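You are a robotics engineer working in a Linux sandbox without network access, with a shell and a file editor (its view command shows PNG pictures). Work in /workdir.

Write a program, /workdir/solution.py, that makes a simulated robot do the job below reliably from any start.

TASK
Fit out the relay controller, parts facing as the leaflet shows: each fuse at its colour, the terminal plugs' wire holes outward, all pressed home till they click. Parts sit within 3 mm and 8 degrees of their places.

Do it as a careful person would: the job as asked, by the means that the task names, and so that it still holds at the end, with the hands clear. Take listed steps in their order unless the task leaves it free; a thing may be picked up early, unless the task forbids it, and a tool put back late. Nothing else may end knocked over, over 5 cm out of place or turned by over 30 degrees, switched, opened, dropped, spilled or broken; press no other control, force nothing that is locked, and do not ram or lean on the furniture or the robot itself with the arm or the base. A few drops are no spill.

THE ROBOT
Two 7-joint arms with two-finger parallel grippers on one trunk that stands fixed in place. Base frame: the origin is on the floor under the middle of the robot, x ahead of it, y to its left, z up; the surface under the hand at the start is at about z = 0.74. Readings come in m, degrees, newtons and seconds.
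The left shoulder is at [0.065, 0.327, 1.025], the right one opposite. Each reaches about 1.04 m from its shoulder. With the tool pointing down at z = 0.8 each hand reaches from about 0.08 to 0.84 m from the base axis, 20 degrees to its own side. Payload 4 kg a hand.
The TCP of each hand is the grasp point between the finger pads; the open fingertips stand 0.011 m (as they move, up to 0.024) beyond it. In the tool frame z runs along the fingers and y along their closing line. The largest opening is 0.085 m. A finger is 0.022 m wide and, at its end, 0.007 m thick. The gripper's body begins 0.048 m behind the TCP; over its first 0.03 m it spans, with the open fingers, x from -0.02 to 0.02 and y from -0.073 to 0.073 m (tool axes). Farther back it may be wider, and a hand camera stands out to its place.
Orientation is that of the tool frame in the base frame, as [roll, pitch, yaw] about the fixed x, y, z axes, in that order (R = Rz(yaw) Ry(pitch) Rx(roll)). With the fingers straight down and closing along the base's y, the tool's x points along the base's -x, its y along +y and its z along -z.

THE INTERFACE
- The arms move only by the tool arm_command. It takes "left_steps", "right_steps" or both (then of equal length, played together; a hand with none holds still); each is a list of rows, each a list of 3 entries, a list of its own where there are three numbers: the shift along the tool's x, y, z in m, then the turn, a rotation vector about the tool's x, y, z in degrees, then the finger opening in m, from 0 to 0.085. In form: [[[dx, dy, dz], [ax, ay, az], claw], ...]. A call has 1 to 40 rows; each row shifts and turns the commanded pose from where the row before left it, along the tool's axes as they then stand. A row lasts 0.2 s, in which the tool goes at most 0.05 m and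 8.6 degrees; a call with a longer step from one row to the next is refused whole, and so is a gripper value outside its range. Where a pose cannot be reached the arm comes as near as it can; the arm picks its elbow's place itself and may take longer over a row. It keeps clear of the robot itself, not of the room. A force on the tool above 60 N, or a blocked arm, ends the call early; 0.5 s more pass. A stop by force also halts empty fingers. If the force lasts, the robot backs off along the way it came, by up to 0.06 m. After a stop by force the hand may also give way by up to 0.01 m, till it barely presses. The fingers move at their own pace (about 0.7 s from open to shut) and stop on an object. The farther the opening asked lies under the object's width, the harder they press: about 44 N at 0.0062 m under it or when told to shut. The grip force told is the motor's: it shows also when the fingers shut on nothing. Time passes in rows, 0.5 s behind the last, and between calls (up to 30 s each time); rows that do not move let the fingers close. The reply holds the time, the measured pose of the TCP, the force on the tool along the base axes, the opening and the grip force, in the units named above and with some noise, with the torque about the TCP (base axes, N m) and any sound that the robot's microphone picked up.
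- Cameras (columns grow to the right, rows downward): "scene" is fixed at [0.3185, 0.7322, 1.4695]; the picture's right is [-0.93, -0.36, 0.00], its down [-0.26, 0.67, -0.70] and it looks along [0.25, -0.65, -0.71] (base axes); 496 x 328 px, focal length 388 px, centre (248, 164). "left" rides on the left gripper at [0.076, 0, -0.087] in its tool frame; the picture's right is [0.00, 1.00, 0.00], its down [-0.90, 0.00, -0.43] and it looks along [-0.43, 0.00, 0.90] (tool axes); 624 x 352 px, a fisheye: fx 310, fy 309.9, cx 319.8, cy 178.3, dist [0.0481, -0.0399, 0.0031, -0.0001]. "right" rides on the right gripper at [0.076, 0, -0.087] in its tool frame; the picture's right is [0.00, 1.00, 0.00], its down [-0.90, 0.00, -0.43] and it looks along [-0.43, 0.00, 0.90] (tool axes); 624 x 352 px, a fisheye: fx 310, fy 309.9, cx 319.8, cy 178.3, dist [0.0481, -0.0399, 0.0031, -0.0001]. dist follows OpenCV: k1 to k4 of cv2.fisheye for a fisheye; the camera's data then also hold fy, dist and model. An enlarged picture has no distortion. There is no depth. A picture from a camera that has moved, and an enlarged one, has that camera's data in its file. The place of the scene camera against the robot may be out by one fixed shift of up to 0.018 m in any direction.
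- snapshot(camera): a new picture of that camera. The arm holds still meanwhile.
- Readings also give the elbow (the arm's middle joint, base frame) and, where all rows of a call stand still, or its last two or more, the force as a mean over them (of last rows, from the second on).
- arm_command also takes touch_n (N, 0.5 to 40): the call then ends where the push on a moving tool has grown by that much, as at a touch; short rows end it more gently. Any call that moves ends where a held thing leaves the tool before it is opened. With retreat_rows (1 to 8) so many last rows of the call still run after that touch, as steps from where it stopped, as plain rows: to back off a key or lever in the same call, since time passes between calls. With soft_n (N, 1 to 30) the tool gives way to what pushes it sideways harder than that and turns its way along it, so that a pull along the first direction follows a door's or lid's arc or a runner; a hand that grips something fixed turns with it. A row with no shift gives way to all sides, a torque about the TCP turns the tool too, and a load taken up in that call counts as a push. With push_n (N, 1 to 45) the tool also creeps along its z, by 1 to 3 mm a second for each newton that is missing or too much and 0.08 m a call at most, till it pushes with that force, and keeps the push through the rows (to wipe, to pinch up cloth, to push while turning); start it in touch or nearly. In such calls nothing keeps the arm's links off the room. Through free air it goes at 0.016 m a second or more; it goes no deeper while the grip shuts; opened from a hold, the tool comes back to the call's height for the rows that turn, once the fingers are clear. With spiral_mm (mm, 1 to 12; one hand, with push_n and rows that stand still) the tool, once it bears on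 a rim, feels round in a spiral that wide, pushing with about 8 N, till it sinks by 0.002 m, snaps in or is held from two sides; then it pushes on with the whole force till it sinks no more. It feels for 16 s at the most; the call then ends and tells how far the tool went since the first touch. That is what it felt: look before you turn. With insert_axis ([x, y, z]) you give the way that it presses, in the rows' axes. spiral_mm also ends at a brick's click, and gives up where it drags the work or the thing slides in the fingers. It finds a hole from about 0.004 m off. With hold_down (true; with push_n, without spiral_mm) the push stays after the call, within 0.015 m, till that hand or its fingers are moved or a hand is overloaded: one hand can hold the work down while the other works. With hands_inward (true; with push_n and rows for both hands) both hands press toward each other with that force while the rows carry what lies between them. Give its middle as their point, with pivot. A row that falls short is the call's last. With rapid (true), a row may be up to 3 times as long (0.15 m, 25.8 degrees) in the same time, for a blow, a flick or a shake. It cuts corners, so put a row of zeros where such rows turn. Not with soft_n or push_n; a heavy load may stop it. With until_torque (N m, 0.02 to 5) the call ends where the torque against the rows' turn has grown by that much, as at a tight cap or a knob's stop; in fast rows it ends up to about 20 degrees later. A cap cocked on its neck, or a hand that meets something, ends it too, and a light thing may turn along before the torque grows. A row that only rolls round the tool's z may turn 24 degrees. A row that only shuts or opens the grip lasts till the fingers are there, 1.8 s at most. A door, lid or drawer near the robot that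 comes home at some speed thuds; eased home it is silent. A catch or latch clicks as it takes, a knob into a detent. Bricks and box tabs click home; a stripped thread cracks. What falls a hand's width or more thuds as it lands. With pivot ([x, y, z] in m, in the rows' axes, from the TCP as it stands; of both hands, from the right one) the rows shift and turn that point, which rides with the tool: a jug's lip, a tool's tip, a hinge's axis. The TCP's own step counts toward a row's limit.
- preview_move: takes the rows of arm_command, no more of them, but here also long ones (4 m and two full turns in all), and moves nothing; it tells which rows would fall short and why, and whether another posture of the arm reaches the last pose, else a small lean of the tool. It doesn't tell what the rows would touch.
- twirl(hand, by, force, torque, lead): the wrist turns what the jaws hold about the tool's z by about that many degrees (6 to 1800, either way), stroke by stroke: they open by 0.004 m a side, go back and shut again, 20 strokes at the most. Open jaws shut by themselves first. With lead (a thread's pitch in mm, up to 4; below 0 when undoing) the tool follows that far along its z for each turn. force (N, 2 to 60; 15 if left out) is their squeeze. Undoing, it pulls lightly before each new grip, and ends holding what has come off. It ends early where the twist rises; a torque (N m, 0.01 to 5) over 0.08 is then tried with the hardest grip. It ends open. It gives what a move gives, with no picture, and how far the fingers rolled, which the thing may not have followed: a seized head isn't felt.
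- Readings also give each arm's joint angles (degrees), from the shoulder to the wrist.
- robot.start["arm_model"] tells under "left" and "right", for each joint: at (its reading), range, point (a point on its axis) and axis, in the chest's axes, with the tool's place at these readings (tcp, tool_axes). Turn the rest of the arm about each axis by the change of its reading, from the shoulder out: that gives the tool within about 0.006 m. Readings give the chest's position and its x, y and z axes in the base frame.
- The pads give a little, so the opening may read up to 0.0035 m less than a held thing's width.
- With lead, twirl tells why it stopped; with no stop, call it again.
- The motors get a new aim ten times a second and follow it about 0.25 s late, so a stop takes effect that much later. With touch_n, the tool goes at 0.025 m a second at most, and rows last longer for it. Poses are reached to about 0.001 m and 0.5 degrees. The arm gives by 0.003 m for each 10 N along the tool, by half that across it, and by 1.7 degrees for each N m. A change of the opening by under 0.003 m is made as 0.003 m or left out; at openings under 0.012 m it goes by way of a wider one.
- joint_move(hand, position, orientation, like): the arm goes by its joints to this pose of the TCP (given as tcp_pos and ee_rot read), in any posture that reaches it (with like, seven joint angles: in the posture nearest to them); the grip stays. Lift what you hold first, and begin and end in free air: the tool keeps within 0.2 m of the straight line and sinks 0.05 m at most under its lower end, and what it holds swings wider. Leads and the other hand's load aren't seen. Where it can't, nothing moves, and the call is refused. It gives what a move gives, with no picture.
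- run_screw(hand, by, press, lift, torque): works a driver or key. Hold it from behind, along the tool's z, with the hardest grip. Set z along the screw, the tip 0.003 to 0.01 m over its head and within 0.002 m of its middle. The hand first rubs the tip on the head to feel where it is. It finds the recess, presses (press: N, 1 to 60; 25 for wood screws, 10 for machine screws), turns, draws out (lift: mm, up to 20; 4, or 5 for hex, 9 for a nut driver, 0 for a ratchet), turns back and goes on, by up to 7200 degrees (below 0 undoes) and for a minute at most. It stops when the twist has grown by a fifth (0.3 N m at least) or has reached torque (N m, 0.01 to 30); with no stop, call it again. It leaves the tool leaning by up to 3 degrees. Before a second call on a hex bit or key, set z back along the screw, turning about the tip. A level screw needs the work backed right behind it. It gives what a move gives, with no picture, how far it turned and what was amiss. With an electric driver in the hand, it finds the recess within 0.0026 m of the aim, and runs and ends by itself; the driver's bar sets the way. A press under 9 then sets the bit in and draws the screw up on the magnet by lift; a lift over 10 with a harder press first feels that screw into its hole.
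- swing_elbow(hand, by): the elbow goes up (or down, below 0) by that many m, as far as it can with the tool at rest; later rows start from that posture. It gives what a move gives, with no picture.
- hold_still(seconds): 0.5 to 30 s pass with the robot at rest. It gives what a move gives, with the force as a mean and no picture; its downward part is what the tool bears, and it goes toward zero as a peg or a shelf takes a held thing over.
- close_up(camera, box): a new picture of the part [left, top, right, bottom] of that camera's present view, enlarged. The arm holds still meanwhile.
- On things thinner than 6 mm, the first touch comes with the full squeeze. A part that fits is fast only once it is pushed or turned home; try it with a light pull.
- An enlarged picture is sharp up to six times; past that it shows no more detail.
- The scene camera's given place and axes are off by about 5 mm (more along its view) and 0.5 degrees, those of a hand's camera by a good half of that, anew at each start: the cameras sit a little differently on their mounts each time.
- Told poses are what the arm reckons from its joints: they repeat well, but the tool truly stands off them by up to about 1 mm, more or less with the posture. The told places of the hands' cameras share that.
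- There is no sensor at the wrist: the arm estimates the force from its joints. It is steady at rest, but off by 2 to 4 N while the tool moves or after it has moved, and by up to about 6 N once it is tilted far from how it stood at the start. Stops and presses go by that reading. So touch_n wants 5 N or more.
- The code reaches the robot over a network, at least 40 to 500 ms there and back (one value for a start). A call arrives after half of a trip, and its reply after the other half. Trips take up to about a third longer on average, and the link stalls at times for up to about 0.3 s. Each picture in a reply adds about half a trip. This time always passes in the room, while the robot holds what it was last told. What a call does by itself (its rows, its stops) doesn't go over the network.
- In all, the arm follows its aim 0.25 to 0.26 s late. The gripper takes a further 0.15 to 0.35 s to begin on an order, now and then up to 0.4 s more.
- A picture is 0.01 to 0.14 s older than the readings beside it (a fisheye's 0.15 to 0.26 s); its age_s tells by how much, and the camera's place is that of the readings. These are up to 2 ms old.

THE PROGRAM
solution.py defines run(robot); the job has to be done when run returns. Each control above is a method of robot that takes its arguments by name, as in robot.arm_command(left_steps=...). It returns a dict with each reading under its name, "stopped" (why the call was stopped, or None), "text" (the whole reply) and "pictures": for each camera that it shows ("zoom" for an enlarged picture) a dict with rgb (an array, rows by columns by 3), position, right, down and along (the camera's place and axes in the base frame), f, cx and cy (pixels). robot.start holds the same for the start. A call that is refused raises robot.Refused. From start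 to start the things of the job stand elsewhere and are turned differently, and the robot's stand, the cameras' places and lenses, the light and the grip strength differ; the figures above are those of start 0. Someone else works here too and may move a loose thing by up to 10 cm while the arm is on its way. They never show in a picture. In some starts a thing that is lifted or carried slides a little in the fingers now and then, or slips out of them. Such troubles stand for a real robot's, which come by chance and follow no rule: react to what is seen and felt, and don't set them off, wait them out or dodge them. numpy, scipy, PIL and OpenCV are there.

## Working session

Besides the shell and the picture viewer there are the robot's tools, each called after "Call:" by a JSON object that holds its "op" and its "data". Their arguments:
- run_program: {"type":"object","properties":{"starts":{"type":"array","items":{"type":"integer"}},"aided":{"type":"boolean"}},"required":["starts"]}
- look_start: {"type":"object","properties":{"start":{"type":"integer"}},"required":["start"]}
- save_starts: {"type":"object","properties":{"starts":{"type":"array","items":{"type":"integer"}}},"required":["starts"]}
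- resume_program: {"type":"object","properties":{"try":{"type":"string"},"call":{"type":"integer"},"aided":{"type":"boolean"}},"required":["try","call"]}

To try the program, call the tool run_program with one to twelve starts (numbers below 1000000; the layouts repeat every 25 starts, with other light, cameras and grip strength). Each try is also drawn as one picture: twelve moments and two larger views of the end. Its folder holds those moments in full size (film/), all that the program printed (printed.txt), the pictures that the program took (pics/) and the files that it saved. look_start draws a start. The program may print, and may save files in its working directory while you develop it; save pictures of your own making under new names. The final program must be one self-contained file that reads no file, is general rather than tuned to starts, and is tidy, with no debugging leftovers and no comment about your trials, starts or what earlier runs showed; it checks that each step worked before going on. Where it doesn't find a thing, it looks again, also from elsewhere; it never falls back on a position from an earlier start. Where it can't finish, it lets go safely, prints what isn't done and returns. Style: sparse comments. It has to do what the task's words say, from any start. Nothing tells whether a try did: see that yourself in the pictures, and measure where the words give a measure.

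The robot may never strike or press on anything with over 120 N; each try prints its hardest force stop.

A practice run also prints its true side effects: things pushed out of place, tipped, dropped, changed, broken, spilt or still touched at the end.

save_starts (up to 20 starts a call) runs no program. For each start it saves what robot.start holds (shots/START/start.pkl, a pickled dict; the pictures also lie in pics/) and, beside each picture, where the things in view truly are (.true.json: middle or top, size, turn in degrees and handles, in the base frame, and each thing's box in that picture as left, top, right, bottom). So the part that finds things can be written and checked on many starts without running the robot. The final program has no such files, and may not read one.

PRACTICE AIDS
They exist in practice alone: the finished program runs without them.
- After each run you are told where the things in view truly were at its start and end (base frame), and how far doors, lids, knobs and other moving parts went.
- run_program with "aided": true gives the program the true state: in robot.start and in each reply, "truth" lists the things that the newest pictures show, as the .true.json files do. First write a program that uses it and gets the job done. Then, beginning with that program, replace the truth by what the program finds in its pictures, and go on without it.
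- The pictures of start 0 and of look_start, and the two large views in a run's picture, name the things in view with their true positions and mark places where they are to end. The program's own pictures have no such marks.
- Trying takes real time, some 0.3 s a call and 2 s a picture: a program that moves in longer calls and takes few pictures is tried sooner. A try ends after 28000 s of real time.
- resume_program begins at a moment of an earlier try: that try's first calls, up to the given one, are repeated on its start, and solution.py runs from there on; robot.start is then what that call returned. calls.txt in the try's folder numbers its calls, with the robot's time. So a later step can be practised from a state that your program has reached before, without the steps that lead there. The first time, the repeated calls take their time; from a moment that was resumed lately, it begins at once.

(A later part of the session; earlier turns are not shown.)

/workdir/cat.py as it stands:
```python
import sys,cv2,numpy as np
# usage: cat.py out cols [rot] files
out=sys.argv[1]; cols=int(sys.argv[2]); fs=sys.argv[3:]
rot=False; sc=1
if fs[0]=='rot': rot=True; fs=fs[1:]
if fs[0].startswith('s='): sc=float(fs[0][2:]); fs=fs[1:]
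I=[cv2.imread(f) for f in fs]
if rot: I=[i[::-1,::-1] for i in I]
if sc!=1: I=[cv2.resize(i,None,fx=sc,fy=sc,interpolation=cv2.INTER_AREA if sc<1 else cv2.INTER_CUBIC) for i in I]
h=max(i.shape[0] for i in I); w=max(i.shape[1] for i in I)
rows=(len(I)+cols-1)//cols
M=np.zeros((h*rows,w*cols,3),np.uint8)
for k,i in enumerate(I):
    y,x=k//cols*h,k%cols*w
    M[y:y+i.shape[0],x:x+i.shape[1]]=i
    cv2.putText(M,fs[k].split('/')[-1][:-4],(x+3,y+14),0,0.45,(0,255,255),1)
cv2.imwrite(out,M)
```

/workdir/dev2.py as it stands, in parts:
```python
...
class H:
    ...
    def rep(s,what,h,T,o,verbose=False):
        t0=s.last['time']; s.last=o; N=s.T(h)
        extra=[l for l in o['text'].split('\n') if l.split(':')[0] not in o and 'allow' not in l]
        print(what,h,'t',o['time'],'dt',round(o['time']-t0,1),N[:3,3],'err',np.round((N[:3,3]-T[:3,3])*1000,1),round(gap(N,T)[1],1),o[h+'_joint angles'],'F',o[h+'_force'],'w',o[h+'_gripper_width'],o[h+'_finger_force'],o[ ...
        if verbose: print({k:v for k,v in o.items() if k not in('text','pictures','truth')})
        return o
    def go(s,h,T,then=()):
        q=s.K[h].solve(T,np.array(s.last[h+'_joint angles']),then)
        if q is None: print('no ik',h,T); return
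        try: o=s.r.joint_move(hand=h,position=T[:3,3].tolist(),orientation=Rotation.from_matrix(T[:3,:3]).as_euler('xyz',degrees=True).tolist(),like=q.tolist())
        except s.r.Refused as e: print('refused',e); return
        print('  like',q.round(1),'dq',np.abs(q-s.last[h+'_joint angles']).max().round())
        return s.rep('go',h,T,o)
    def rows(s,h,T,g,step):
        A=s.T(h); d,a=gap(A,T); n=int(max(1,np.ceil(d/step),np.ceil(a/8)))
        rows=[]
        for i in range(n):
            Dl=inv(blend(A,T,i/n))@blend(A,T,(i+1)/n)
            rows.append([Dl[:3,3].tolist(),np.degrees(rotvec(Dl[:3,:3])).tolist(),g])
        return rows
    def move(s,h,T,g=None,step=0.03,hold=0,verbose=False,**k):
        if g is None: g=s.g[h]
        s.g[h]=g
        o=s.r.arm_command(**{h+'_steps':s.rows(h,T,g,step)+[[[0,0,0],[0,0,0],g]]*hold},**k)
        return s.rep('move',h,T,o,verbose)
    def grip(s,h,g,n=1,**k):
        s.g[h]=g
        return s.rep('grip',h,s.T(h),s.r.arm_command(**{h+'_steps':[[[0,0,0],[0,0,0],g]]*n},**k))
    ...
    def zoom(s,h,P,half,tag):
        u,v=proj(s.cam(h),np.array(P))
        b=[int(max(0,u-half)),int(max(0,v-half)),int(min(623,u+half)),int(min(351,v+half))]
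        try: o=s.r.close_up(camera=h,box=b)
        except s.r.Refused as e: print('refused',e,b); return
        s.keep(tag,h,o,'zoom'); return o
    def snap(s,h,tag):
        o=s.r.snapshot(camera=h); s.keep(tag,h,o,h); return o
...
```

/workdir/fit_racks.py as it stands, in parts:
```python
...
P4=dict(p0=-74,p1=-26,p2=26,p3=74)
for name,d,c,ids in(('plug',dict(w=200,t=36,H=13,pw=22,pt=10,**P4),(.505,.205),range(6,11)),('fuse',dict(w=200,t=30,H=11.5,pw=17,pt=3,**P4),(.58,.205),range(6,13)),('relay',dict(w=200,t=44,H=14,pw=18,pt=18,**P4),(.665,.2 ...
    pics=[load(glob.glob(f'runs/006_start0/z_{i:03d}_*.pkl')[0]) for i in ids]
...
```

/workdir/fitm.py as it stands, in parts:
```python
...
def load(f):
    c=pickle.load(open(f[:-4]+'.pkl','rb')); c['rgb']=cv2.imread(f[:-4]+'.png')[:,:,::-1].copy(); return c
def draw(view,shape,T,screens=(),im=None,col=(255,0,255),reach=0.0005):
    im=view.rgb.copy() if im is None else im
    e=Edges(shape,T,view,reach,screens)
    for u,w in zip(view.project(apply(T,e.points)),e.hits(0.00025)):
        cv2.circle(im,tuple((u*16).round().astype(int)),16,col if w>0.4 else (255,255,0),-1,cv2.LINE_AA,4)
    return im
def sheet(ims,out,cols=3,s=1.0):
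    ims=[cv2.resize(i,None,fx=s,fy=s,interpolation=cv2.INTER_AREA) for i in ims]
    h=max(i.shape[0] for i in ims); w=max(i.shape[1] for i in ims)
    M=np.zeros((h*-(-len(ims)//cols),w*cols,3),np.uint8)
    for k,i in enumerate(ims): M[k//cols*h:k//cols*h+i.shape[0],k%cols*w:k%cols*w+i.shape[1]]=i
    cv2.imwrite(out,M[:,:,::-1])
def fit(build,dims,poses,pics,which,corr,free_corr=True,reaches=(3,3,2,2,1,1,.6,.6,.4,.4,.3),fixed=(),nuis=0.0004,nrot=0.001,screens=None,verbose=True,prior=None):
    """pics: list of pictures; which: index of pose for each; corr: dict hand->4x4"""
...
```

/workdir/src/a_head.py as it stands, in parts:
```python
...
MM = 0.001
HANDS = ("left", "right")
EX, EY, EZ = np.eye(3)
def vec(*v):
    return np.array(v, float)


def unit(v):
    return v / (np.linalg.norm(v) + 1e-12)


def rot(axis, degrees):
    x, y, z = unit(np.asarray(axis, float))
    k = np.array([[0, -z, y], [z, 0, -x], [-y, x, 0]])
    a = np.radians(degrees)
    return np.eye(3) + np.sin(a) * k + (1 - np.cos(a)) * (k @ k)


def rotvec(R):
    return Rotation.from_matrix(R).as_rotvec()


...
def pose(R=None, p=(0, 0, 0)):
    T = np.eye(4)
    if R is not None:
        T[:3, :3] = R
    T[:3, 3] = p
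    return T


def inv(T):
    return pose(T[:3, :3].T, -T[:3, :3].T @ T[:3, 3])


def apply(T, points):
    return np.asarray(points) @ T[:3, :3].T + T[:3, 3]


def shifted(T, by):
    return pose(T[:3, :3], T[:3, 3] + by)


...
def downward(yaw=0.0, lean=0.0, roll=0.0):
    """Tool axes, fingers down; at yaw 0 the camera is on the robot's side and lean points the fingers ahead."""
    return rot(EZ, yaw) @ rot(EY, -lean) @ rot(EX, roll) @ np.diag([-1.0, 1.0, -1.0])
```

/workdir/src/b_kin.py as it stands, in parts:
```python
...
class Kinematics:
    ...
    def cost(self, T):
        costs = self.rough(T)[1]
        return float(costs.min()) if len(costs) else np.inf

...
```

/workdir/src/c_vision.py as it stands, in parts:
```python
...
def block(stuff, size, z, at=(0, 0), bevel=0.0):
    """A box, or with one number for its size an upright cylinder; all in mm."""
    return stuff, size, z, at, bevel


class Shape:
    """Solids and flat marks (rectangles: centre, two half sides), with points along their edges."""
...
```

View /workdir/v/a.png

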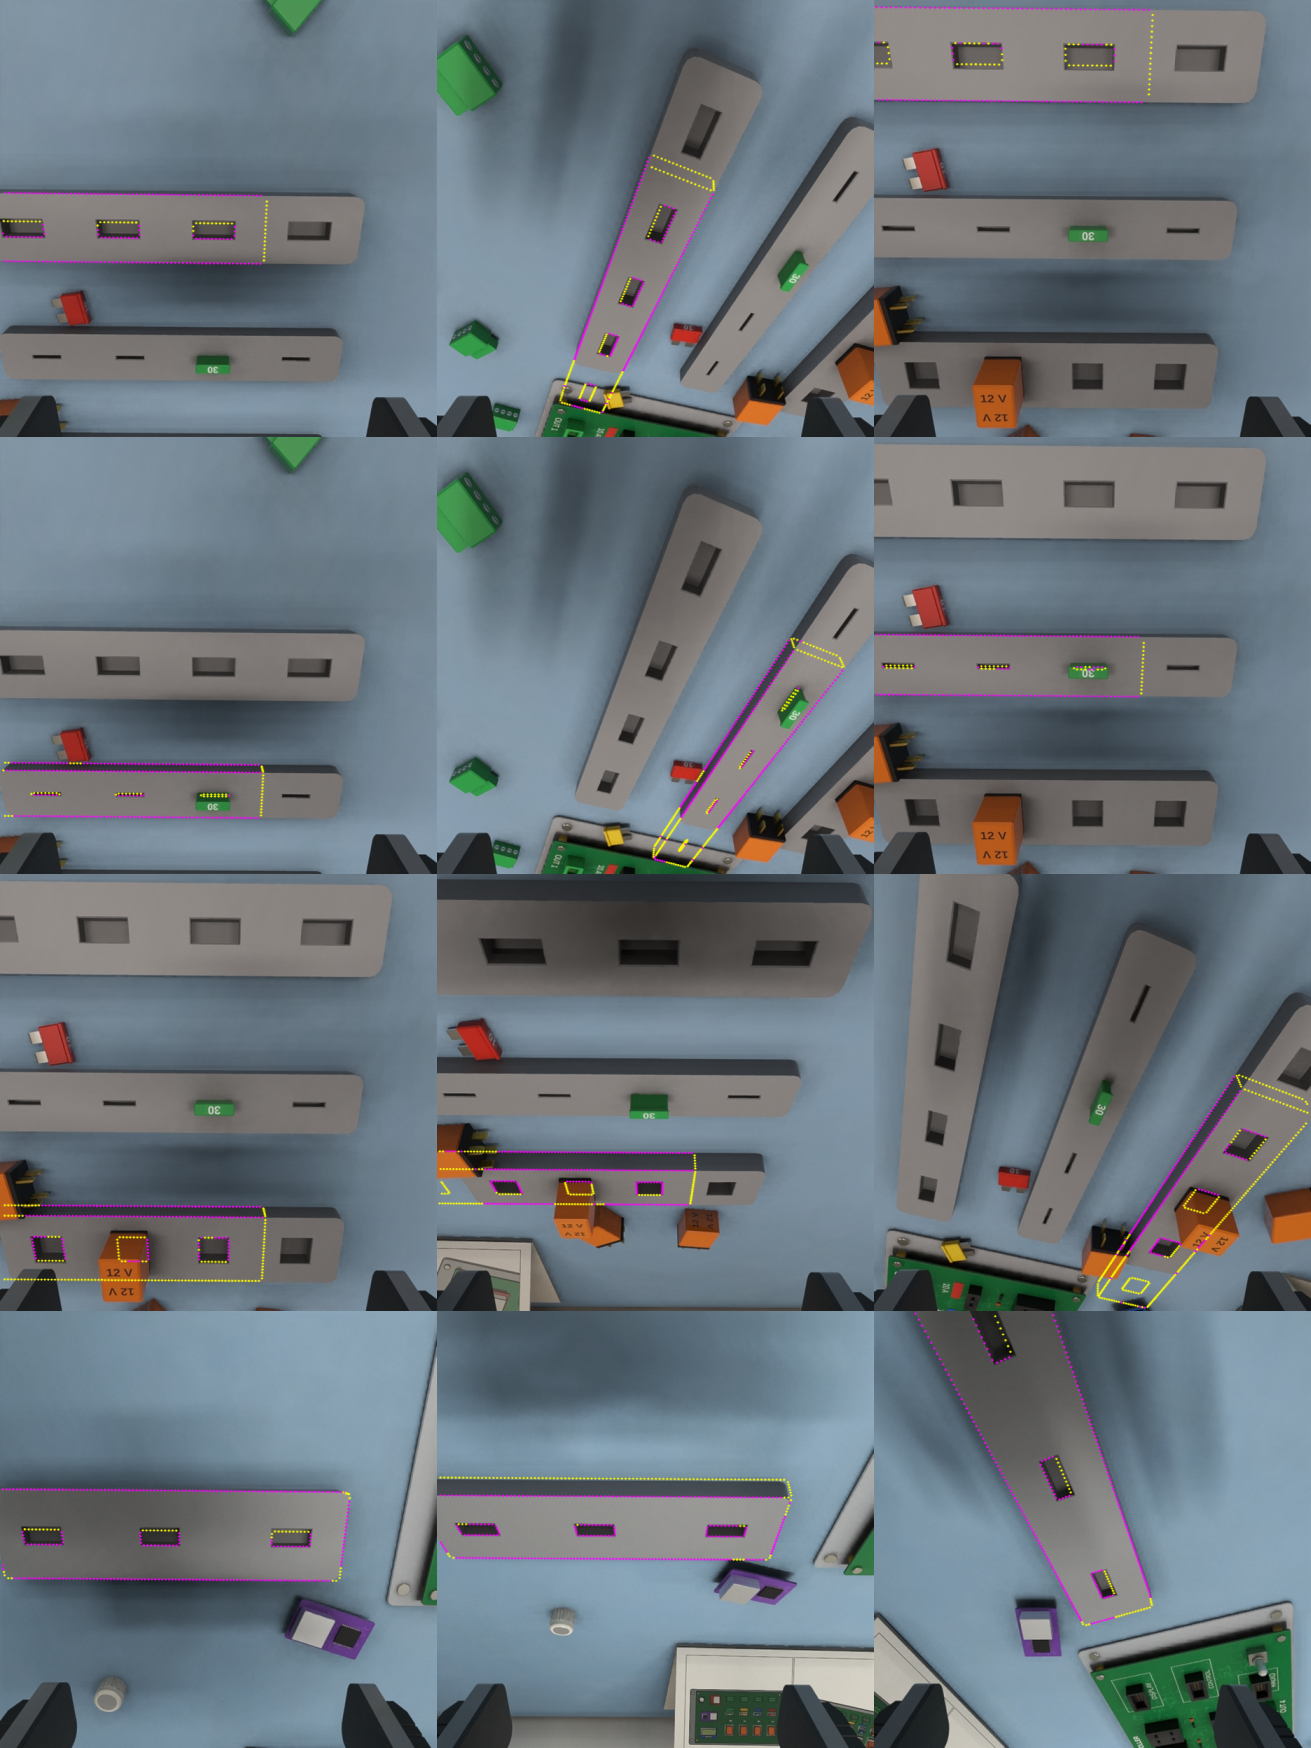

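```bash
cd /workdir && sed -i 's/P4=dict.*/P4=dict(p0=-72,p1=-24,p2=24,p3=72)/; s/,\.205)/,.2545)/g; s/w=200,t=36/w=196,t=33/; s/w=200,t=30/w=196,t=29/; s/w=200,t=44/w=196,t=43/; s/H=14,pw=23/H=12,pw=23/' fit_racks.py && python3 fit_racks.py
cat > fit_fing.py <<'E'
exec(open('fit_parts.py').read().split("if __name__")[0])
def tip(w): return 10.5+np.sqrt(57.15**2-(w/2-4.9)**2)-43
pics=[load(f) for f in sorted(glob.glob('runs/006_start0/z_*own.pkl'))]
for p in pics:
    w=p['o']['left_gripper_width']*1000
    T=pose(Rotation.from_euler('xyz',p['o']['left_ee_rot'],degrees=True).as_matrix(),p['o']['left_tcp_pos'])
    def build(d):
        z=(tip(w)-37.5+d['z'],tip(w)-6)
        return Shape([block('k',(d['W'],d['r']),z,(d['x'],d['y']+s*(w/2+d['a']+d['r']/2))) for s in(1,-1)]+[block('g',(d['W'],d['t']),z,(d['x'],d['y']+s*(w/2+d['a']+d['r']+d['t']/2))) for s in(1,-1)],spacing=0.8)
    d=dict(z=0,W=22,r=1.3,x=0,y=0,a=-0.5,t=4.7)
    d,poses,_,views,sh=fit(build,d,[T],[p],[0],corr,free_corr=False,reaches=(2,2,2,2,1.5,1.5,1,1,.7,.7,.5,.5,.4,.3),nuis=1e-6,nrot=1e-6,verbose=False,prior=lambda P,d:np.r_[(P[0][:3,3]-T[:3,3])/1e-6,rotvec(P[0][:3,:3]@T[:3,:3].T)/1e-6])
    print(w,round(tip(w),2),{k:round(float(v),2) for k,v in d.items()})
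    p['im']=draw(views[0],sh,poses[0])[200:]
sheet([p['im'] for p in pics],'v/b.png',2,1.5)
E
python3 fit_fing.py
```

```text
plug {'w': 196.5, 't': 32.9, 'H': 13.0, 'pw': 20.8, 'pt': 7.6, 'p0': -72.2, 'p1': -24.5, 'p2': 23.4, 'p3': 71.5} [505.97 253.82 740.53] -89.95605816063639
fuse {'w': 194.1, 't': 29.1, 'H': 11.5, 'pw': 15.8, 'pt': 1.2, 'p0': -70.8, 'p1': -24.6, 'p2': 24.7, 'p3': 72.5} [580.86 255.28 739.65] -89.97896249784337
relay {'w': 194.9, 't': 42.4, 'H': 14.0, 'pw': 17.2, 'pt': 15.9, 'p0': -71.5, 'p1': -24.0, 'p2': 22.7, 'p3': 71.3} [664.5  254.66 741.47] -89.96956397209577
[[ 594.3  -365.68  754.  ]
 [ 594.3  -300.09  754.  ]
 [ 594.23 -227.1   754.  ]
 [ 593.98 -197.55  754.  ]
 [ 570.11 -283.33  754.  ]
 [ 619.39 -284.58  754.  ]]
mod {'w': 194.8, 't': 48.6, 'H': 12.0, 'pw': 21.7, 'pt': 8.5, 'p0': -67.4, 'p1': 5.9, 'p2': 71.4} [ 595.49 -294.55  741.07] -89.92135045711474
85.1 10.5 {'z': 0.67, 'W': 24.06, 'r': 0.0, 'x': 1.28, 'y': -0.37, 'a': 0.31, 't': 5.01}
40.099999999999994 22.61 {'z': -3.65, 'W': 24.82, 'r': -0.0, 'x': 6.4, 'y': -0.23, 'a': -0.94, 't': 4.55}
19.900000000000002 24.43 {'z': -1.62, 'W': 21.26, 'r': 0.02, 'x': 1.95, 'y': -0.36, 'a': -0.05, 't': 6.49}
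0.0 24.44 {'z': -2.16, 'W': 22.79, 'r': 1.22, 'x': 1.49, 'y': -0.24, 'a': -0.61, 't': 4.96}
```

View /workdir/v/b.png

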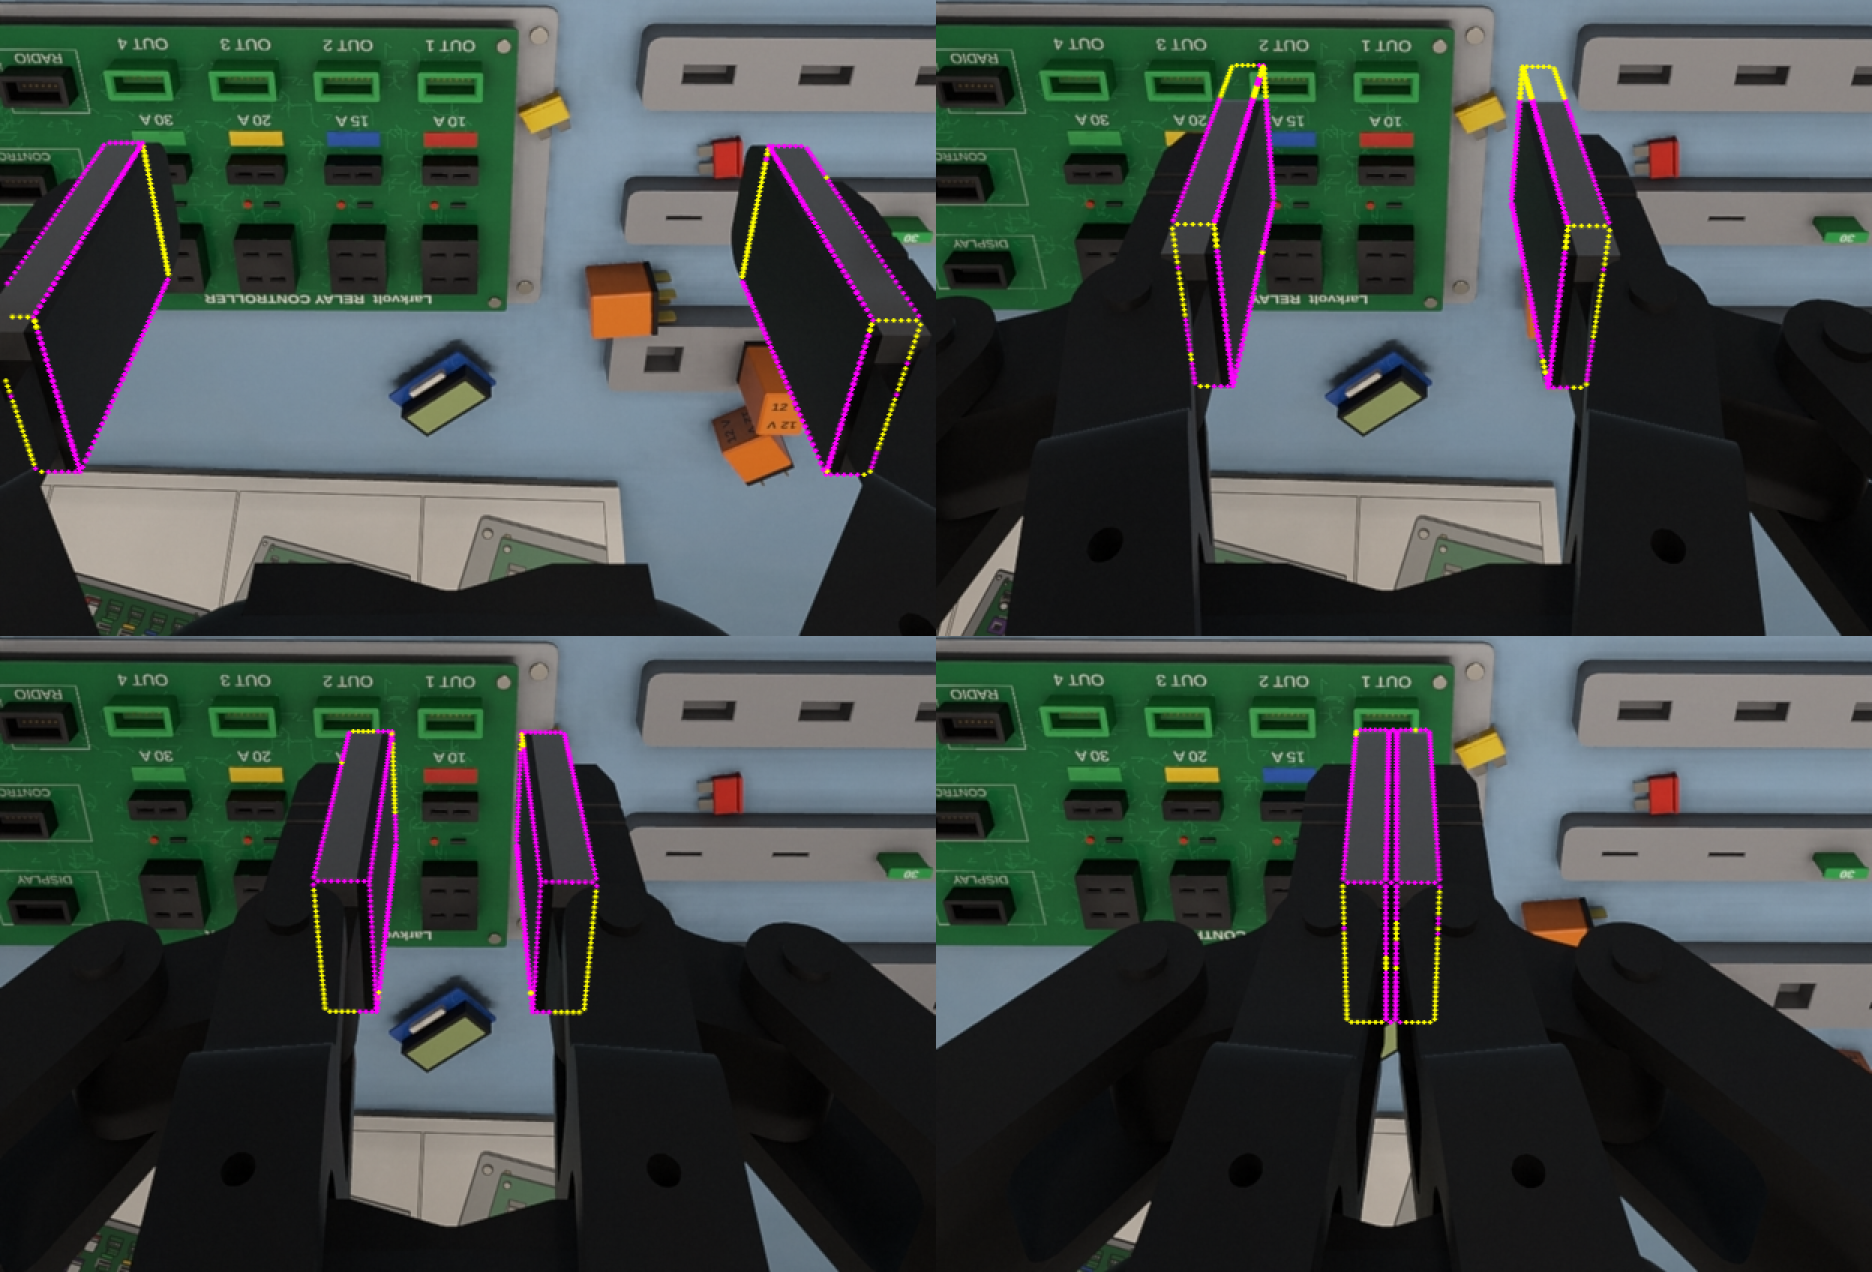

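```bash
cd /workdir && cat > body.py <<'E'
def tip(w): return (10.5+np.sqrt(57.15**2-(w/2-4.9)**2)-43)*MM
def tr(o,name):
    t=o.get('truth') or []
    if isinstance(t,dict): t=t['things']
    print('   truth',[(x['centre'],x['yaw'],x['tilt']) for x in t if name in x['name']])
def run(robot):
    h=H(robot)
    h.go('left',pose(downward(),[0.33,0.40,0.90]))
    h.go('right',pose(downward(),[0.36,-0.40,0.90]))
    for hand in HANDS:
        for g in (0.085,0.06,0.04,0.02):
            h.grip(hand,g,1); h.grip(hand,g,2)
            h.zoom(hand,apply(h.T(hand),[0,0,0.004]),170,'own')
    D=downward()
    def insert(name,seat,socket,w,depth,tenon,**k):
        # depth: fingertip height over the seat
        up=depth*MM+tip(w)
        h.grip('left',(w+10)*MM)
        h.go('left',pose(D,vec(*seat)+EZ*(up+0.05)))
        h.move('left',pose(D,vec(*seat)+EZ*up),step=0.015,hold=1)
        h.grip('left',0.0); h.grip('left',0.0,2)
        h.move('left',pose(D,vec(*seat)+EZ*(up+0.05)),step=0.015,hold=1)
        tr(h.zoom('left',apply(h.T('left'),[0,0,0.03]),60,'held'),name)
        h.move('left',pose(D,vec(*socket)+EZ*(up+0.05)),step=0.04,hold=1)
        h.move('left',pose(D,vec(*socket)+EZ*(up+tenon*MM+0.004)),step=0.015,hold=2)
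        tr(h.zoom('left',apply(h.T('left'),[0,0,0.035]),60,'over'),name)
        print('seated would be',socket[2]+up)
        for n in (6,):
            h.move('left',pose(D,vec(*socket)+EZ*(up-0.002)),step=0.001,touch_n=n)
            tr(h.zoom('left',apply(h.T('left'),[0,0,0.035]),60,'touch'),name)
        for n in (6,10,14,18,22,26,30):
            o=h.grip('left',0.0,5,push_n=n)
            if 'click' in o['text']: break
        print(o['text'])
        h.grip('left',(w+10)*MM)
        h.move('left',shifted(h.T('left'),EZ*0.04),step=0.015,hold=1)
        tr(h.zoom('left',vec(*socket),50,'done'),name)
    insert('green fuse',(.5804,.2781,.7516),(.5501,-.0448,.7611),19,4.5,6.5)
    insert('relay',(.6666,.2297,.7546),(.5981,.0782,.7636),21,14,9)
    # lying fuse
    F=pose(rot(EZ,-56.6)@rot(EX,90),(.5630,.4380,.7429))
    # tool: z down, y along fuse x
    G=pose(np.stack([-F[:3,2],F[:3,0],-F[:3,1]],1)*vec(1,1,1))
    if np.linalg.det(G[:3,:3])<0: G[:3,1]*=-1
    G[:3,3]=apply(F,[0,0,-0.005]); G[2,3]=0.7405+0.0005+tip(19)
    print(G)
    h.grip('left',0.028)
    h.go('left',shifted(G,EZ*0.04))
    h.move('left',G,step=0.012,hold=2)
    h.zoom('left',F[:3,3],60,'pre')
    h.grip('left',0.0); h.grip('left',0.0,2)
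    held=inv(h.T('left'))@F
    h.move('left',shifted(G,EZ*0.08),step=0.015,hold=1)
    tr(h.zoom('left',apply(h.T('left'),[0,0,0.025]),60,'held'),'blue fuse')
    # hand-over: fuse z axis toward right-up, fuse y toward left-up
    z=unit(vec(0,-1,1)); y=unit(vec(0,1,1)); X=pose(np.stack([np.cross(y,z),y,z],1),(0.42,0.0,0.86))
    h.go('left',X@inv(held))
    for s in (1,-1):
        Rr=pose(np.stack([s*y,s*np.cross(-z,y),-z],1),apply(X,[0,0,0.0075+tip(19)]))
        print(s,h.K['right'].cost(Rr))
    s=-1
    Rr=pose(np.stack([s*y,s*np.cross(-z,y),-z],1),apply(X,[0,0,0.0075+tip(19)]))
    h.grip('right',0.028)
    h.go('right',shifted(Rr,z*0.05))
    h.snap('scene','sc')
    tr(h.zoom('right',X[:3,3],60,'recv'),'blue fuse')
    print(robot.preview_move(right_steps=h.rows('right',Rr,0.028,0.01))['text'])
    h.move('right',shifted(Rr,z*0.01),step=0.01,hold=2)
    h.zoom('right',X[:3,3],60,'recv')
    h.move('right',Rr,step=0.002,touch_n=6)
    h.zoom('right',X[:3,3],60,'recv'); h.zoom('left',X[:3,3],60,'give')
    h.grip('right',0.0); h.grip('right',0.0,2)
    h.zoom('right',X[:3,3],60,'recv')
    h.grip('left',0.03)
    h.move('left',shifted(h.T('left'),y*0.04),step=0.015,hold=1)
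    tr(h.zoom('right',X[:3,3],60,'recv'),'blue fuse'); h.zoom('left',X[:3,3],60,'give')
E
cat src/a_head.py src/b_kin.py dev2.py body.py > solution.py; sed -i "s/^        print('  like'.*//; s/o\[h+'_joint angles'\],'F'/'F'/" solution.py
```

```text
(no output)
```

Call:
{"op": "run_program", "data": {"starts": [0], "aided": true}}

```text
start 0: the program ran to its end; ended at 149 s after 96 calls; force stops 0; side effects: relay fuse1 is still touched; picture: runs/008_start0/film.png
truly, at the start (base frame, m): red fuse middle [0.553, 0.198, 0.742], turned -171.0 degrees; blue fuse middle [0.56, 0.437, 0.742], turned -57.0 degrees; yellow fuse middle [0.531, 0.119, 0.745], turned -63.0 degrees; green fuse middle [0.58, 0.279, 0.754], turned -90.0 degrees; green terminal plug middle [0.406, 0.311, 0.746], turned 138.0 degrees; green terminal plug middle [0.37, 0.181, 0.746], turned 78.0 degrees; green terminal plug middle [0.423, 0.149, 0.746], turned -127.0 degrees; green terminal plug middle [0.451, 0.06, 0.746], turned 172.0 degrees; blue display module middle [0.691, 0.074, 0.749], turned 132.0 degrees; purple control module middle [0.654, -0.198, 0.749], turned 71.0 degrees; red radio module middle [0.356, -0.022, 0.754], turned 125.0 degrees; white knob middle [0.705, -0.342, 0.748], turned 163.0 degrees; orange relay middle [0.738, 0.317, 0.75], turned 171.0 degrees; orange relay middle [0.734, 0.241, 0.75], turned -145.0 degrees; orange relay middle [0.665, 0.231, 0.765], turned -90.0 degrees; orange relay middle [0.629, 0.164, 0.75], turned -88.0 degrees
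truly, at the end (base frame, m): red fuse middle [0.553, 0.198, 0.742], turned -171.0 degrees; blue fuse middle [0.421, -0.002, 0.862], turned 0.0 degrees; yellow fuse middle [0.531, 0.119, 0.745], turned -63.0 degrees; green fuse middle [0.55, -0.045, 0.764], turned -90.0 degrees; green terminal plug middle [0.406, 0.311, 0.746], turned 138.0 degrees; green terminal plug middle [0.37, 0.181, 0.746], turned 78.0 degrees; green terminal plug middle [0.423, 0.149, 0.746], turned -127.0 degrees; green terminal plug middle [0.451, 0.06, 0.746], turned 172.0 degrees; blue display module middle [0.691, 0.074, 0.749], turned 132.0 degrees; purple control module middle [0.654, -0.198, 0.749], turned 71.0 degrees; red radio module middle [0.356, -0.022, 0.754], turned 125.0 degrees; white knob middle [0.705, -0.342, 0.748], turned 163.0 degrees; orange relay middle [0.738, 0.317, 0.75], turned 171.0 degrees; orange relay middle [0.734, 0.241, 0.75], turned -145.0 degrees; orange relay middle [0.598, 0.078, 0.775], turned -90.0 degrees; orange relay middle [0.629, 0.164, 0.75], turned -92.0 degrees
1.0, 0.0, 0.0008], [0.0, 1.0, 0.0], [-0.0008, 0.0, 1.0]]
grip left t 98.8 dt 1.8 [0.6009 0.0778 0.8023] err [ 1.1  0.3 -0.2] 0.1 F [0.2, -0.3, 0.5] w 0.0308 0.1 None []
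move left t 100.2 dt 1.4 [0.5989 0.078  0.8228] err [ -2.    0.2 -19.5] 0.0 F [-0.9, 0.1, -1.3] w 0.0308 0.1 None []
   truth [([0.738, 0.317, 0.75], 171.0, 90), ([0.734, 0.241, 0.75], -145.0, 90), ([0.598, 0.078, 0.775], -90.0, 0), ([0.629, 0.164, 0.75], -92.0, 90)]
[[ 0.8348  0.5505 -0.      0.5672]
 [ 0.5505 -0.8348 -0.      0.4408]
 [-0.      0.     -1.      0.7655]
 [ 0.      0.      0.      1.    ]]
grip left t 101.9 dt 1.7 [0.599  0.0778 0.823 ] err [ 0.1 -0.2  0.2] 0.5 F [-0.4, -1.1, -0.9] w 0.0276 0.1 None []
go left t 111.6 dt 9.7 [0.5676 0.4412 0.8056] err [0.4 0.4 0.1] 0.1 F [-0.9, -0.5, -2.8] w 0.0276 0.0 None []
move left t 113.5 dt 1.9 [0.5658 0.4405 0.7658] err [-1.4 -0.3  0.3] 0.1 F [-1.1, 1.5, -1.4] w 0.0276 0.0 None []
grip left t 115.2 dt 1.7 [0.5662 0.4406 0.7659] err [0.4 0.1 0.1] 0.1 F [0.5, -0.5, 0.0] w 0.0184 43.9 None []
grip left t 116.3 dt 1.1 [0.5662 0.4406 0.7658] err [ 0.   0.  -0.1] 0.0 F [0.4, -0.5, 0.1] w 0.0184 43.9 None []
move left t 118.4 dt 2.1 [0.5678 0.4401 0.8455] err [ 0.6 -0.7  0. ] 0.2 F [-2.4, 0.8, -4.0] w 0.0184 43.8 None []
   truth [([0.562, 0.436, 0.822], -57.0, 87)]
go left t 124.0 dt 5.6 [0.4196 0.0197 0.8732] err [ 0.   0.6 -0.1] 0.3 F [-2.1, -1.8, -3.4] w 0.0184 44.0 None []
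1 0.23269374775750593
-1 0.23245038908069746
grip right t 125.5 dt 1.5 [ 0.3599 -0.3996  0.9   ] err [0. 0. 0.] 0.0 F [2.0, 0.7, -0.3] w 0.0283 0.1 None []
go right t 137.4 dt 11.9 [ 0.4201 -0.0583  0.9178] err [ 0.1 -0.3 -0.2] 0.2 F [-0.5, -1.0, 0.1] w 0.0283 0.1 None []
   truth [([0.419, -0.002, 0.862], 0.0, 42)]
every row is in reach
move right t 140.1 dt 2.7 [ 0.4197 -0.0288  0.8902] err [-0.3  0.9  0.5] 0.2 F [-0.7, 0.1, -1.6] w 0.0283 0.1 None []
move right t 142.1 dt 2.0 [ 0.4204 -0.0229  0.8825] err [ 0.4 -0.3 -0.1] 0.4 F [-1.4, 0.4, -1.3] w 0.0283 0.0 None []
grip right t 144.2 dt 2.1 [ 0.4198 -0.023   0.8824] err [-0.6 -0.1 -0.1] 0.4 F [-0.4, 1.4, 0.4] w 0.0192 43.9 None []
grip right t 145.2 dt 1.0 [ 0.4199 -0.023   0.8824] err [0.1 0.  0. ] 0.0 F [-1.1, 1.2, 0.4] w 0.0192 43.4 None []
grip left t 146.8 dt 1.6 [0.4192 0.0189 0.8735] err [-0.9 -0.7  0.1] 0.1 F [-1.0, 1.2, -3.6] w 0.0304 0.1 None []
move left t 148.3 dt 1.5 [0.4193 0.0477 0.9013] err [ 0.1  0.5 -0.5] 0.1 F [-0.9, -0.7, -4.5] w 0.0304 0.0 None []
   truth [([0.421, -0.002, 0.862], 0.0, 42)]
```

```bash
cd /workdir && tail -n +12 runs/008_start0/printed.txt | cut -c1-330
```

```text
grip right t 25.9 dt 1.1 [ 0.36   -0.3997  0.9001] err [0. 0. 0.] 0.0 F [0.4, -0.5, 1.2] w 0.0851 0.0 None []
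grip right t 27.5 dt 1.6 [ 0.36   -0.3997  0.9001] err [0. 0. 0.] 0.0 F [0.5, -0.5, 1.3] w 0.0604 0.0 None []
grip right t 28.6 dt 1.1 [ 0.36   -0.3997  0.9001] err [0. 0. 0.] 0.0 F [0.5, -0.5, 1.3] w 0.0604 0.1 None []
grip right t 30.1 dt 1.5 [ 0.36   -0.3997  0.9001] err [0. 0. 0.] 0.0 F [0.5, -0.5, 1.3] w 0.0405 0.1 None []
grip right t 31.2 dt 1.1 [ 0.36   -0.3997  0.9001] err [0. 0. 0.] 0.0 F [0.4, -0.5, 1.3] w 0.0405 0.0 None []
grip right t 32.8 dt 1.6 [ 0.36   -0.3997  0.9001] err [0. 0. 0.] 0.0 F [0.4, -0.5, 1.3] w 0.0203 0.0 None []
grip right t 33.9 dt 1.1 [ 0.36   -0.3997  0.9001] err [0. 0. 0.] 0.0 F [0.4, -0.5, 1.3] w 0.0203 0.0 None []
grip left t 35.4 dt 1.5 [0.3299 0.4002 0.8996] err [0. 0. 0.] 0.1 F [-2.1, -0.2, -1.6] w 0.0293 0.0 None []
go left t 38.8 dt 3.4 [0.5808 0.2778 0.8303] err [ 0.4 -0.3 -0.3] 0.1 F [-1.0, 0.7, -1.2] w 0.0293 0.1 None []
move left t 40.5 dt 1.7 [0.58   0.2784 0.7807] err [-0.4  0.3  0.1] 0.1 F [-0.3, 1.1, -0.8] w 0.0293 0.0 None []
grip left t 42.0 dt 1.5 [0.5801 0.2783 0.781 ] err [ 0.1 -0.1  0.3] 0.5 F [-0.6, 0.1, -0.3] w 0.0192 44.0 None []
grip left t 43.0 dt 1.0 [0.58   0.2783 0.781 ] err [-0.1  0.   0. ] 0.0 F [-0.8, 0.0, 0.0] w 0.0192 43.7 None []
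move left t 44.7 dt 1.7 [0.5805 0.2785 0.8303] err [ 0.1  0.4 -0.3] 0.4 F [0.2, 0.4, -2.3] w 0.0192 43.5 None []
   truth [([0.58, 0.278, 0.803], -90.0, 1)]
move left t 47.7 dt 3.0 [ 0.5496 -0.0445  0.8404] err [-0.5  0.3  0.3] 0.3 F [-1.5, 0.5, -2.3] w 0.0192 43.8 None []
move left t 49.4 dt 1.7 [ 0.5497 -0.0452  0.8001] err [-0.4 -0.4 -0.5] 0.1 F [-0.6, 1.6, 0.3] w 0.0192 44.0 None []
   truth [([0.55, -0.045, 0.774], -90.0, 0)]
seated would be 0.7900645723235065
move left t 52.8 dt 3.4 [ 0.5502 -0.0452  0.7966] err [ 0.1 -0.4  8.5] 0.3 F [-1.6, 1.3, -0.7] w 0.0192 43.7 stopped in row 12 (left hand): the force on the tool changed by as much as was asked; the commanded pose now lies on the row's line, as far along as the tool got []
   truth [([0.55, -0.045, 0.77], -90.0, 0)]
grip left t 54.8 dt 2.0 [ 0.5504 -0.0455  0.7958] err [ 0.2 -0.3 -0.8] 0.1 F [-1.2, 1.9, 6.6] w 0.0192 43.7 None []
grip left t 56.5 dt 1.7 [ 0.5502 -0.0454  0.7946] err [-0.2  0.1 -1.2] 0.0 F [-1.6, 3.1, 8.9] w 0.0192 43.6 None []
grip left t 58.2 dt 1.7 [ 0.5503 -0.0455  0.7909] err [ 0.1 -0.1 -3.7] 0.0 F [-1.2, 3.2, 10.7] w 0.0192 43.7 None []
grip left t 59.9 dt 1.7 [ 0.5503 -0.0456  0.7909] err [ 0.  -0.1  0. ] 0.1 F [-3.5, 5.3, 18.4] w 0.0192 43.6 None []
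grip left t 61.5 dt 1.6 [ 0.5503 -0.0456  0.7908] err [ 0.   0.  -0.1] 0.0 F [-5.0, 6.5, 23.1] w 0.0192 43.9 None []
grip left t 63.2 dt 1.7 [ 0.5506 -0.0457  0.7906] err [ 0.3 -0.1 -0.2] 0.1 F [-5.8, 7.4, 25.9] w 0.0192 44.0 None []
grip left t 64.9 dt 1.7 [ 0.5517 -0.0458  0.7892] err [ 1.1 -0.1 -1.4] 0.3 F [-7.4, 8.7, 29.5] w 0.0192 43.4 None []
time: 64.9
left_tcp_pos: [0.5517, -0.0458, 0.7892]
left_ee_rot: [179.8, 0.5, -179.9]
left_force: [-7.4, 8.7, 29.5]
left_mean force: [-7.21, 8.38, 28.59]
left_ft_torque: [-0.13, -0.22, 0.16]
left_gripper_width: 0.0192
left_finger_force: 43.4
left_joint angles: [22.0, 61.4, -36.2, 64.1, 35.5, 64.6, 121.7]
left_elbow: [0.4029, 0.1981, 1.2292]
right_tcp_pos: [0.3593, -0.3994, 0.9004]
right_ee_rot: [179.9, 0.0, -179.8]
right_force: [0.7, -1.4, 0.7]
right_mean force: [0.65, -1.37, 0.7]
right_ft_torque: [0.01, 0.09, -0.02]
right_gripper_width: 0.0203
right_finger_force: 0.0
right_joint angles: [-68.1, 35.7, -79.5, 122.2, 42.2, 58.5, 145.8]
right_elbow: [0.1401, -0.5569, 1.37]
left joints allow a turn about the tool's z of: [60.0, -350.0]
chest position: [-0.0007, 0.0003, 1.0248]
chest axes: [[1.0, 0.0, 0.0007], [0.0, 1.0, -0.0002], [-0.0007, 0.0002, 1.0]]
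grip left t 67.0 dt 2.1 [ 0.5517 -0.0457  0.7894] err [0.  0.1 0.2] 0.0 F [-0.2, 0.1, -1.2] w 0.0289 0.1 None []
move left t 68.5 dt 1.5 [ 0.5506 -0.0454  0.8091] err [ -1.1   0.3 -20.3] 0.6 F [1.5, 3.2, -2.8] w 0.0289 0.2 None []
   truth [([0.55, -0.045, 0.764], -90.0, 1)]
grip left t 70.2 dt 1.7 [ 0.5506 -0.0452  0.8088] err [ 0.   0.2 -0.3] 0.0 F [1.5, 3.2, -2.9] w 0.0319 0.1 None []
go left t 72.5 dt 2.3 [0.6667 0.2304 0.8429] err [ 0.1  0.7 -0.1] 0.1 F [-1.4, -0.1, -2.9] w 0.0319 0.2 None []
move left t 74.2 dt 1.7 [0.667  0.2286 0.7929] err [ 0.4 -1.1 -0.1] 0.2 F [-0.9, -0.4, -2.2] w 0.0319 0.0 None []
grip left t 75.5 dt 1.3 [0.667  0.2287 0.7933] err [0.  0.1 0.4] 0.0 F [-0.7, 0.1, -1.1] w 0.0213 44.4 None []
grip left t 76.5 dt 1.0 [0.667  0.2287 0.7933] err [0. 0. 0.] 0.0 F [-0.5, 0.2, -0.8] w 0.0213 43.1 None []
move left t 78.2 dt 1.7 [0.6657 0.2301 0.8428] err [-0.9  0.4 -0.2] 0.2 F [0.8, -0.4, -2.4] w 0.0213 44.1 None []
   truth [([0.738, 0.317, 0.75], 171.0, 90), ([0.734, 0.241, 0.75], -145.0, 90), ([0.664, 0.231, 0.815], -90.0, 2), ([0.629, 0.164, 0.75], -92.0, 90)]
move left t 80.4 dt 2.2 [0.5971 0.0785 0.8524] err [-1.   0.3  0.4] 0.6 F [-0.6, 0.8, -1.7] w 0.0213 44.7 None []
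move left t 82.1 dt 1.7 [0.5984 0.078  0.8144] err [ 0.3 -0.2 -0.6] 0.3 F [-2.5, 0.6, -1.9] w 0.0213 43.8 None []
   truth [([0.738, 0.317, 0.75], 171.0, 90), ([0.734, 0.241, 0.75], -145.0, 90), ([0.597, 0.078, 0.786], -90.0, 2), ([0.629, 0.164, 0.75], -92.0, 90)]
seated would be 0.8019749725274659
move left t 85.0 dt 2.9 [0.5998 0.0775 0.8095] err [ 1.7 -0.7  9.5] 0.2 F [-0.2, 2.0, -1.7] w 0.0213 44.1 stopped in row 10 (left hand): the force on the tool changed by as much as was asked; the commanded pose now lies on the row's line, as far along as the tool got []
   truth [([0.738, 0.317, 0.75], 171.0, 90), ([0.734, 0.241, 0.75], -145.0, 90), ([0.598, 0.078, 0.782], -90.0, 1), ([0.629, 0.164, 0.75], -92.0, 90)]
grip left t 87.0 dt 2.0 [0.5997 0.0774 0.8088] err [-0.1 -0.1 -0.7] 0.1 F [0.1, 1.0, 6.5] w 0.0213 43.9 None []
grip left t 88.6 dt 1.6 [0.5999 0.0774 0.8076] err [ 0.2  0.  -1.2] 0.0 F [-0.6, 2.0, 8.8] w 0.0213 43.7 None []
grip left t 90.3 dt 1.7 [0.5999 0.0772 0.8061] err [ 0.  -0.2 -1.5] 0.1 F [-2.0, 2.7, 13.4] w 0.0213 43.4 None []
grip left t 92.0 dt 1.7 [0.5998 0.0772 0.8028] err [-0.1  0.  -3.3] 0.1 F [-3.7, 1.3, 18.3] w 0.0213 44.3 None []
grip left t 93.7 dt 1.7 [0.5998 0.0773 0.8027] err [ 0.   0.1 -0.1] 0.1 F [-4.6, 1.9, 21.4] w 0.0213 43.5 None []
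grip left t 95.4 dt 1.7 [0.5998 0.0773 0.8027] err [0. 0. 0.] 0.1 F [-6.2, 3.0, 26.0] w 0.0207 43.6 None []
grip left t 97.0 dt 1.6 [0.5998 0.0775 0.8025] err [ 0.   0.2 -0.2] 0.0 F [-7.8, 3.8, 31.0] w 0.0207 43.6 None []
time: 97.0
left_tcp_pos: [0.5998, 0.0775, 0.8025]
left_ee_rot: [-179.9, 0.0, -180.0]
left_force: [-7.8, 3.8, 31.0]
left_mean force: [-7.27, 3.53, 29.19]
left_ft_torque: [0.21, 0.07, -0.06]
left_gripper_width: 0.0207
left_finger_force: 43.6
left_joint angles: [8.6, 57.6, -35.1, 69.7, 33.0, 62.5, 134.1]
left_elbow: [0.41, 0.2839, 1.254]
right_tcp_pos: [0.3593, -0.3996, 0.9003]
right_ee_rot: [179.9, 0.0, -179.8]
right_force: [-0.1, -0.2, 0.5]
right_mean force: [-0.05, -0.26, 0.45]
right_ft_torque: [-0.13, -0.05, -0.05]
right_gripper_width: 0.0203
right_finger_force: 0.0
right_joint angles: [-68.1, 35.7, -79.5, 122.2, 42.2, 58.5, 145.8]
right_elbow: [0.1401, -0.5569, 1.37]
left joints allow a turn about the tool's z of: [50.0, -360.0]
chest position: [-0.0007, -0.0, 1.0247]
chest axes: [[1.0, 0.0, 0.0008], [0.0, 1.0, 0.0], [-0.0008, 0.0, 1.0]]
grip left t 98.8 dt 1.8 [0.6009 0.0778 0.8023] err [ 1.1  0.3 -0.2] 0.1 F [0.2, -0.3, 0.5] w 0.0308 0.1 None []
move left t 100.2 dt 1.4 [0.5989 0.078  0.8228] err [ -2.    0.2 -19.5] 0.0 F [-0.9, 0.1, -1.3] w 0.0308 0.1 None []
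   truth [([0.738, 0.317, 0.75], 171.0, 90), ([0.734, 0.241, 0.75], -145.0, 90), ([0.598, 0.078, 0.775], -90.0, 0), ([0.629, 0.164, 0.75], -92.0, 90)]
[[ 0.8348  0.5505 -0.      0.5672]
 [ 0.5505 -0.8348 -0.      0.4408]
 [-0.      0.     -1.      0.7655]
 [ 0.      0.      0.      1.    ]]
grip left t 101.9 dt 1.7 [0.599  0.0778 0.823 ] err [ 0.1 -0.2  0.2] 0.5 F [-0.4, -1.1, -0.9] w 0.0276 0.1 None []
go left t 111.6 dt 9.7 [0.5676 0.4412 0.8056] err [0.4 0.4 0.1] 0.1 F [-0.9, -0.5, -2.8] w 0.0276 0.0 None []
move left t 113.5 dt 1.9 [0.5658 0.4405 0.7658] err [-1.4 -0.3  0.3] 0.1 F [-1.1, 1.5, -1.4] w 0.0276 0.0 None []
grip left t 115.2 dt 1.7 [0.5662 0.4406 0.7659] err [0.4 0.1 0.1] 0.1 F [0.5, -0.5, 0.0] w 0.0184 43.9 None []
grip left t 116.3 dt 1.1 [0.5662 0.4406 0.7658] err [ 0.   0.  -0.1] 0.0 F [0.4, -0.5, 0.1] w 0.0184 43.9 None []
move left t 118.4 dt 2.1 [0.5678 0.4401 0.8455] err [ 0.6 -0.7  0. ] 0.2 F [-2.4, 0.8, -4.0] w 0.0184 43.8 None []
   truth [([0.562, 0.436, 0.822], -57.0, 87)]
go left t 124.0 dt 5.6 [0.4196 0.0197 0.8732] err [ 0.   0.6 -0.1] 0.3 F [-2.1, -1.8, -3.4] w 0.0184 44.0 None []
1 0.23269374775750593
-1 0.23245038908069746
grip right t 125.5 dt 1.5 [ 0.3599 -0.3996  0.9   ] err [0. 0. 0.] 0.0 F [2.0, 0.7, -0.3] w 0.0283 0.1 None []
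go right t 137.4 dt 11.9 [ 0.4201 -0.0583  0.9178] err [ 0.1 -0.3 -0.2] 0.2 F [-0.5, -1.0, 0.1] w 0.0283 0.1 None []
   truth [([0.419, -0.002, 0.862], 0.0, 42)]
every row is in reach
move right t 140.1 dt 2.7 [ 0.4197 -0.0288  0.8902] err [-0.3  0.9  0.5] 0.2 F [-0.7, 0.1, -1.6] w 0.0283 0.1 None []
move right t 142.1 dt 2.0 [ 0.4204 -0.0229  0.8825] err [ 0.4 -0.3 -0.1] 0.4 F [-1.4, 0.4, -1.3] w 0.0283 0.0 None []
grip right t 144.2 dt 2.1 [ 0.4198 -0.023   0.8824] err [-0.6 -0.1 -0.1] 0.4 F [-0.4, 1.4, 0.4] w 0.0192 43.9 None []
grip right t 145.2 dt 1.0 [ 0.4199 -0.023   0.8824] err [0.1 0.  0. ] 0.0 F [-1.1, 1.2, 0.4] w 0.0192 43.4 None []
grip left t 146.8 dt 1.6 [0.4192 0.0189 0.8735] err [-0.9 -0.7  0.1] 0.1 F [-1.0, 1.2, -3.6] w 0.0304 0.1 None []
move left t 148.3 dt 1.5 [0.4193 0.0477 0.9013] err [ 0.1  0.5 -0.5] 0.1 F [-0.9, -0.7, -4.5] w 0.0304 0.0 None []
   truth [([0.421, -0.002, 0.862], 0.0, 42)]
```

```bash
cd /workdir && sed -n 22,45p runs/008_start0/calls.txt | cut -c1-420; grep -c -i click runs/008_start0/calls.txt; ls runs/008_start0/*.png | xargs -n1 basename | tr '\n' ' '; python3 cat.py v/a.png 6 rot s=0.5 runs/008_start0/z_00[89]*.png runs/008_start0/z_01*.png runs/008_start0/z_02*.png
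```

```text
22 31.2 s arm_command
23 31.4 s close_up
24 32.8 s arm_command
25 33.9 s arm_command
26 34.0 s close_up
27 35.4 s arm_command
28 38.8 s joint_move
29 40.5 s arm_command
30 42.0 s arm_command
31 43.0 s arm_command
32 44.7 s arm_command
33 44.9 s close_up
34 47.7 s arm_command
35 49.4 s arm_command
36 49.6 s close_up
37 52.8 s arm_command
38 53.0 s close_up
39 54.8 s arm_command
40 56.5 s arm_command
41 58.2 s arm_command
42 59.9 s arm_command
43 61.5 s arm_command
44 63.2 s arm_command
45 64.9 s arm_command
0
film.png z_000_own.png z_001_own.png z_002_own.png z_003_own.png z_004_own.png z_005_own.png z_006_own.png z_007_own.png z_008_held.png z_009_over.png z_010_touch.png z_011_done.png z_012_held.png z_013_over.png z_014_touch.png z_015_done.png z_016_pre.png z_017_held.png z_018_sc.png z_019_recv.png z_020_recv.png z_021_recv.png z_022_give.png z_023_recv.png z_024_recv.png z_025_give.png 
```

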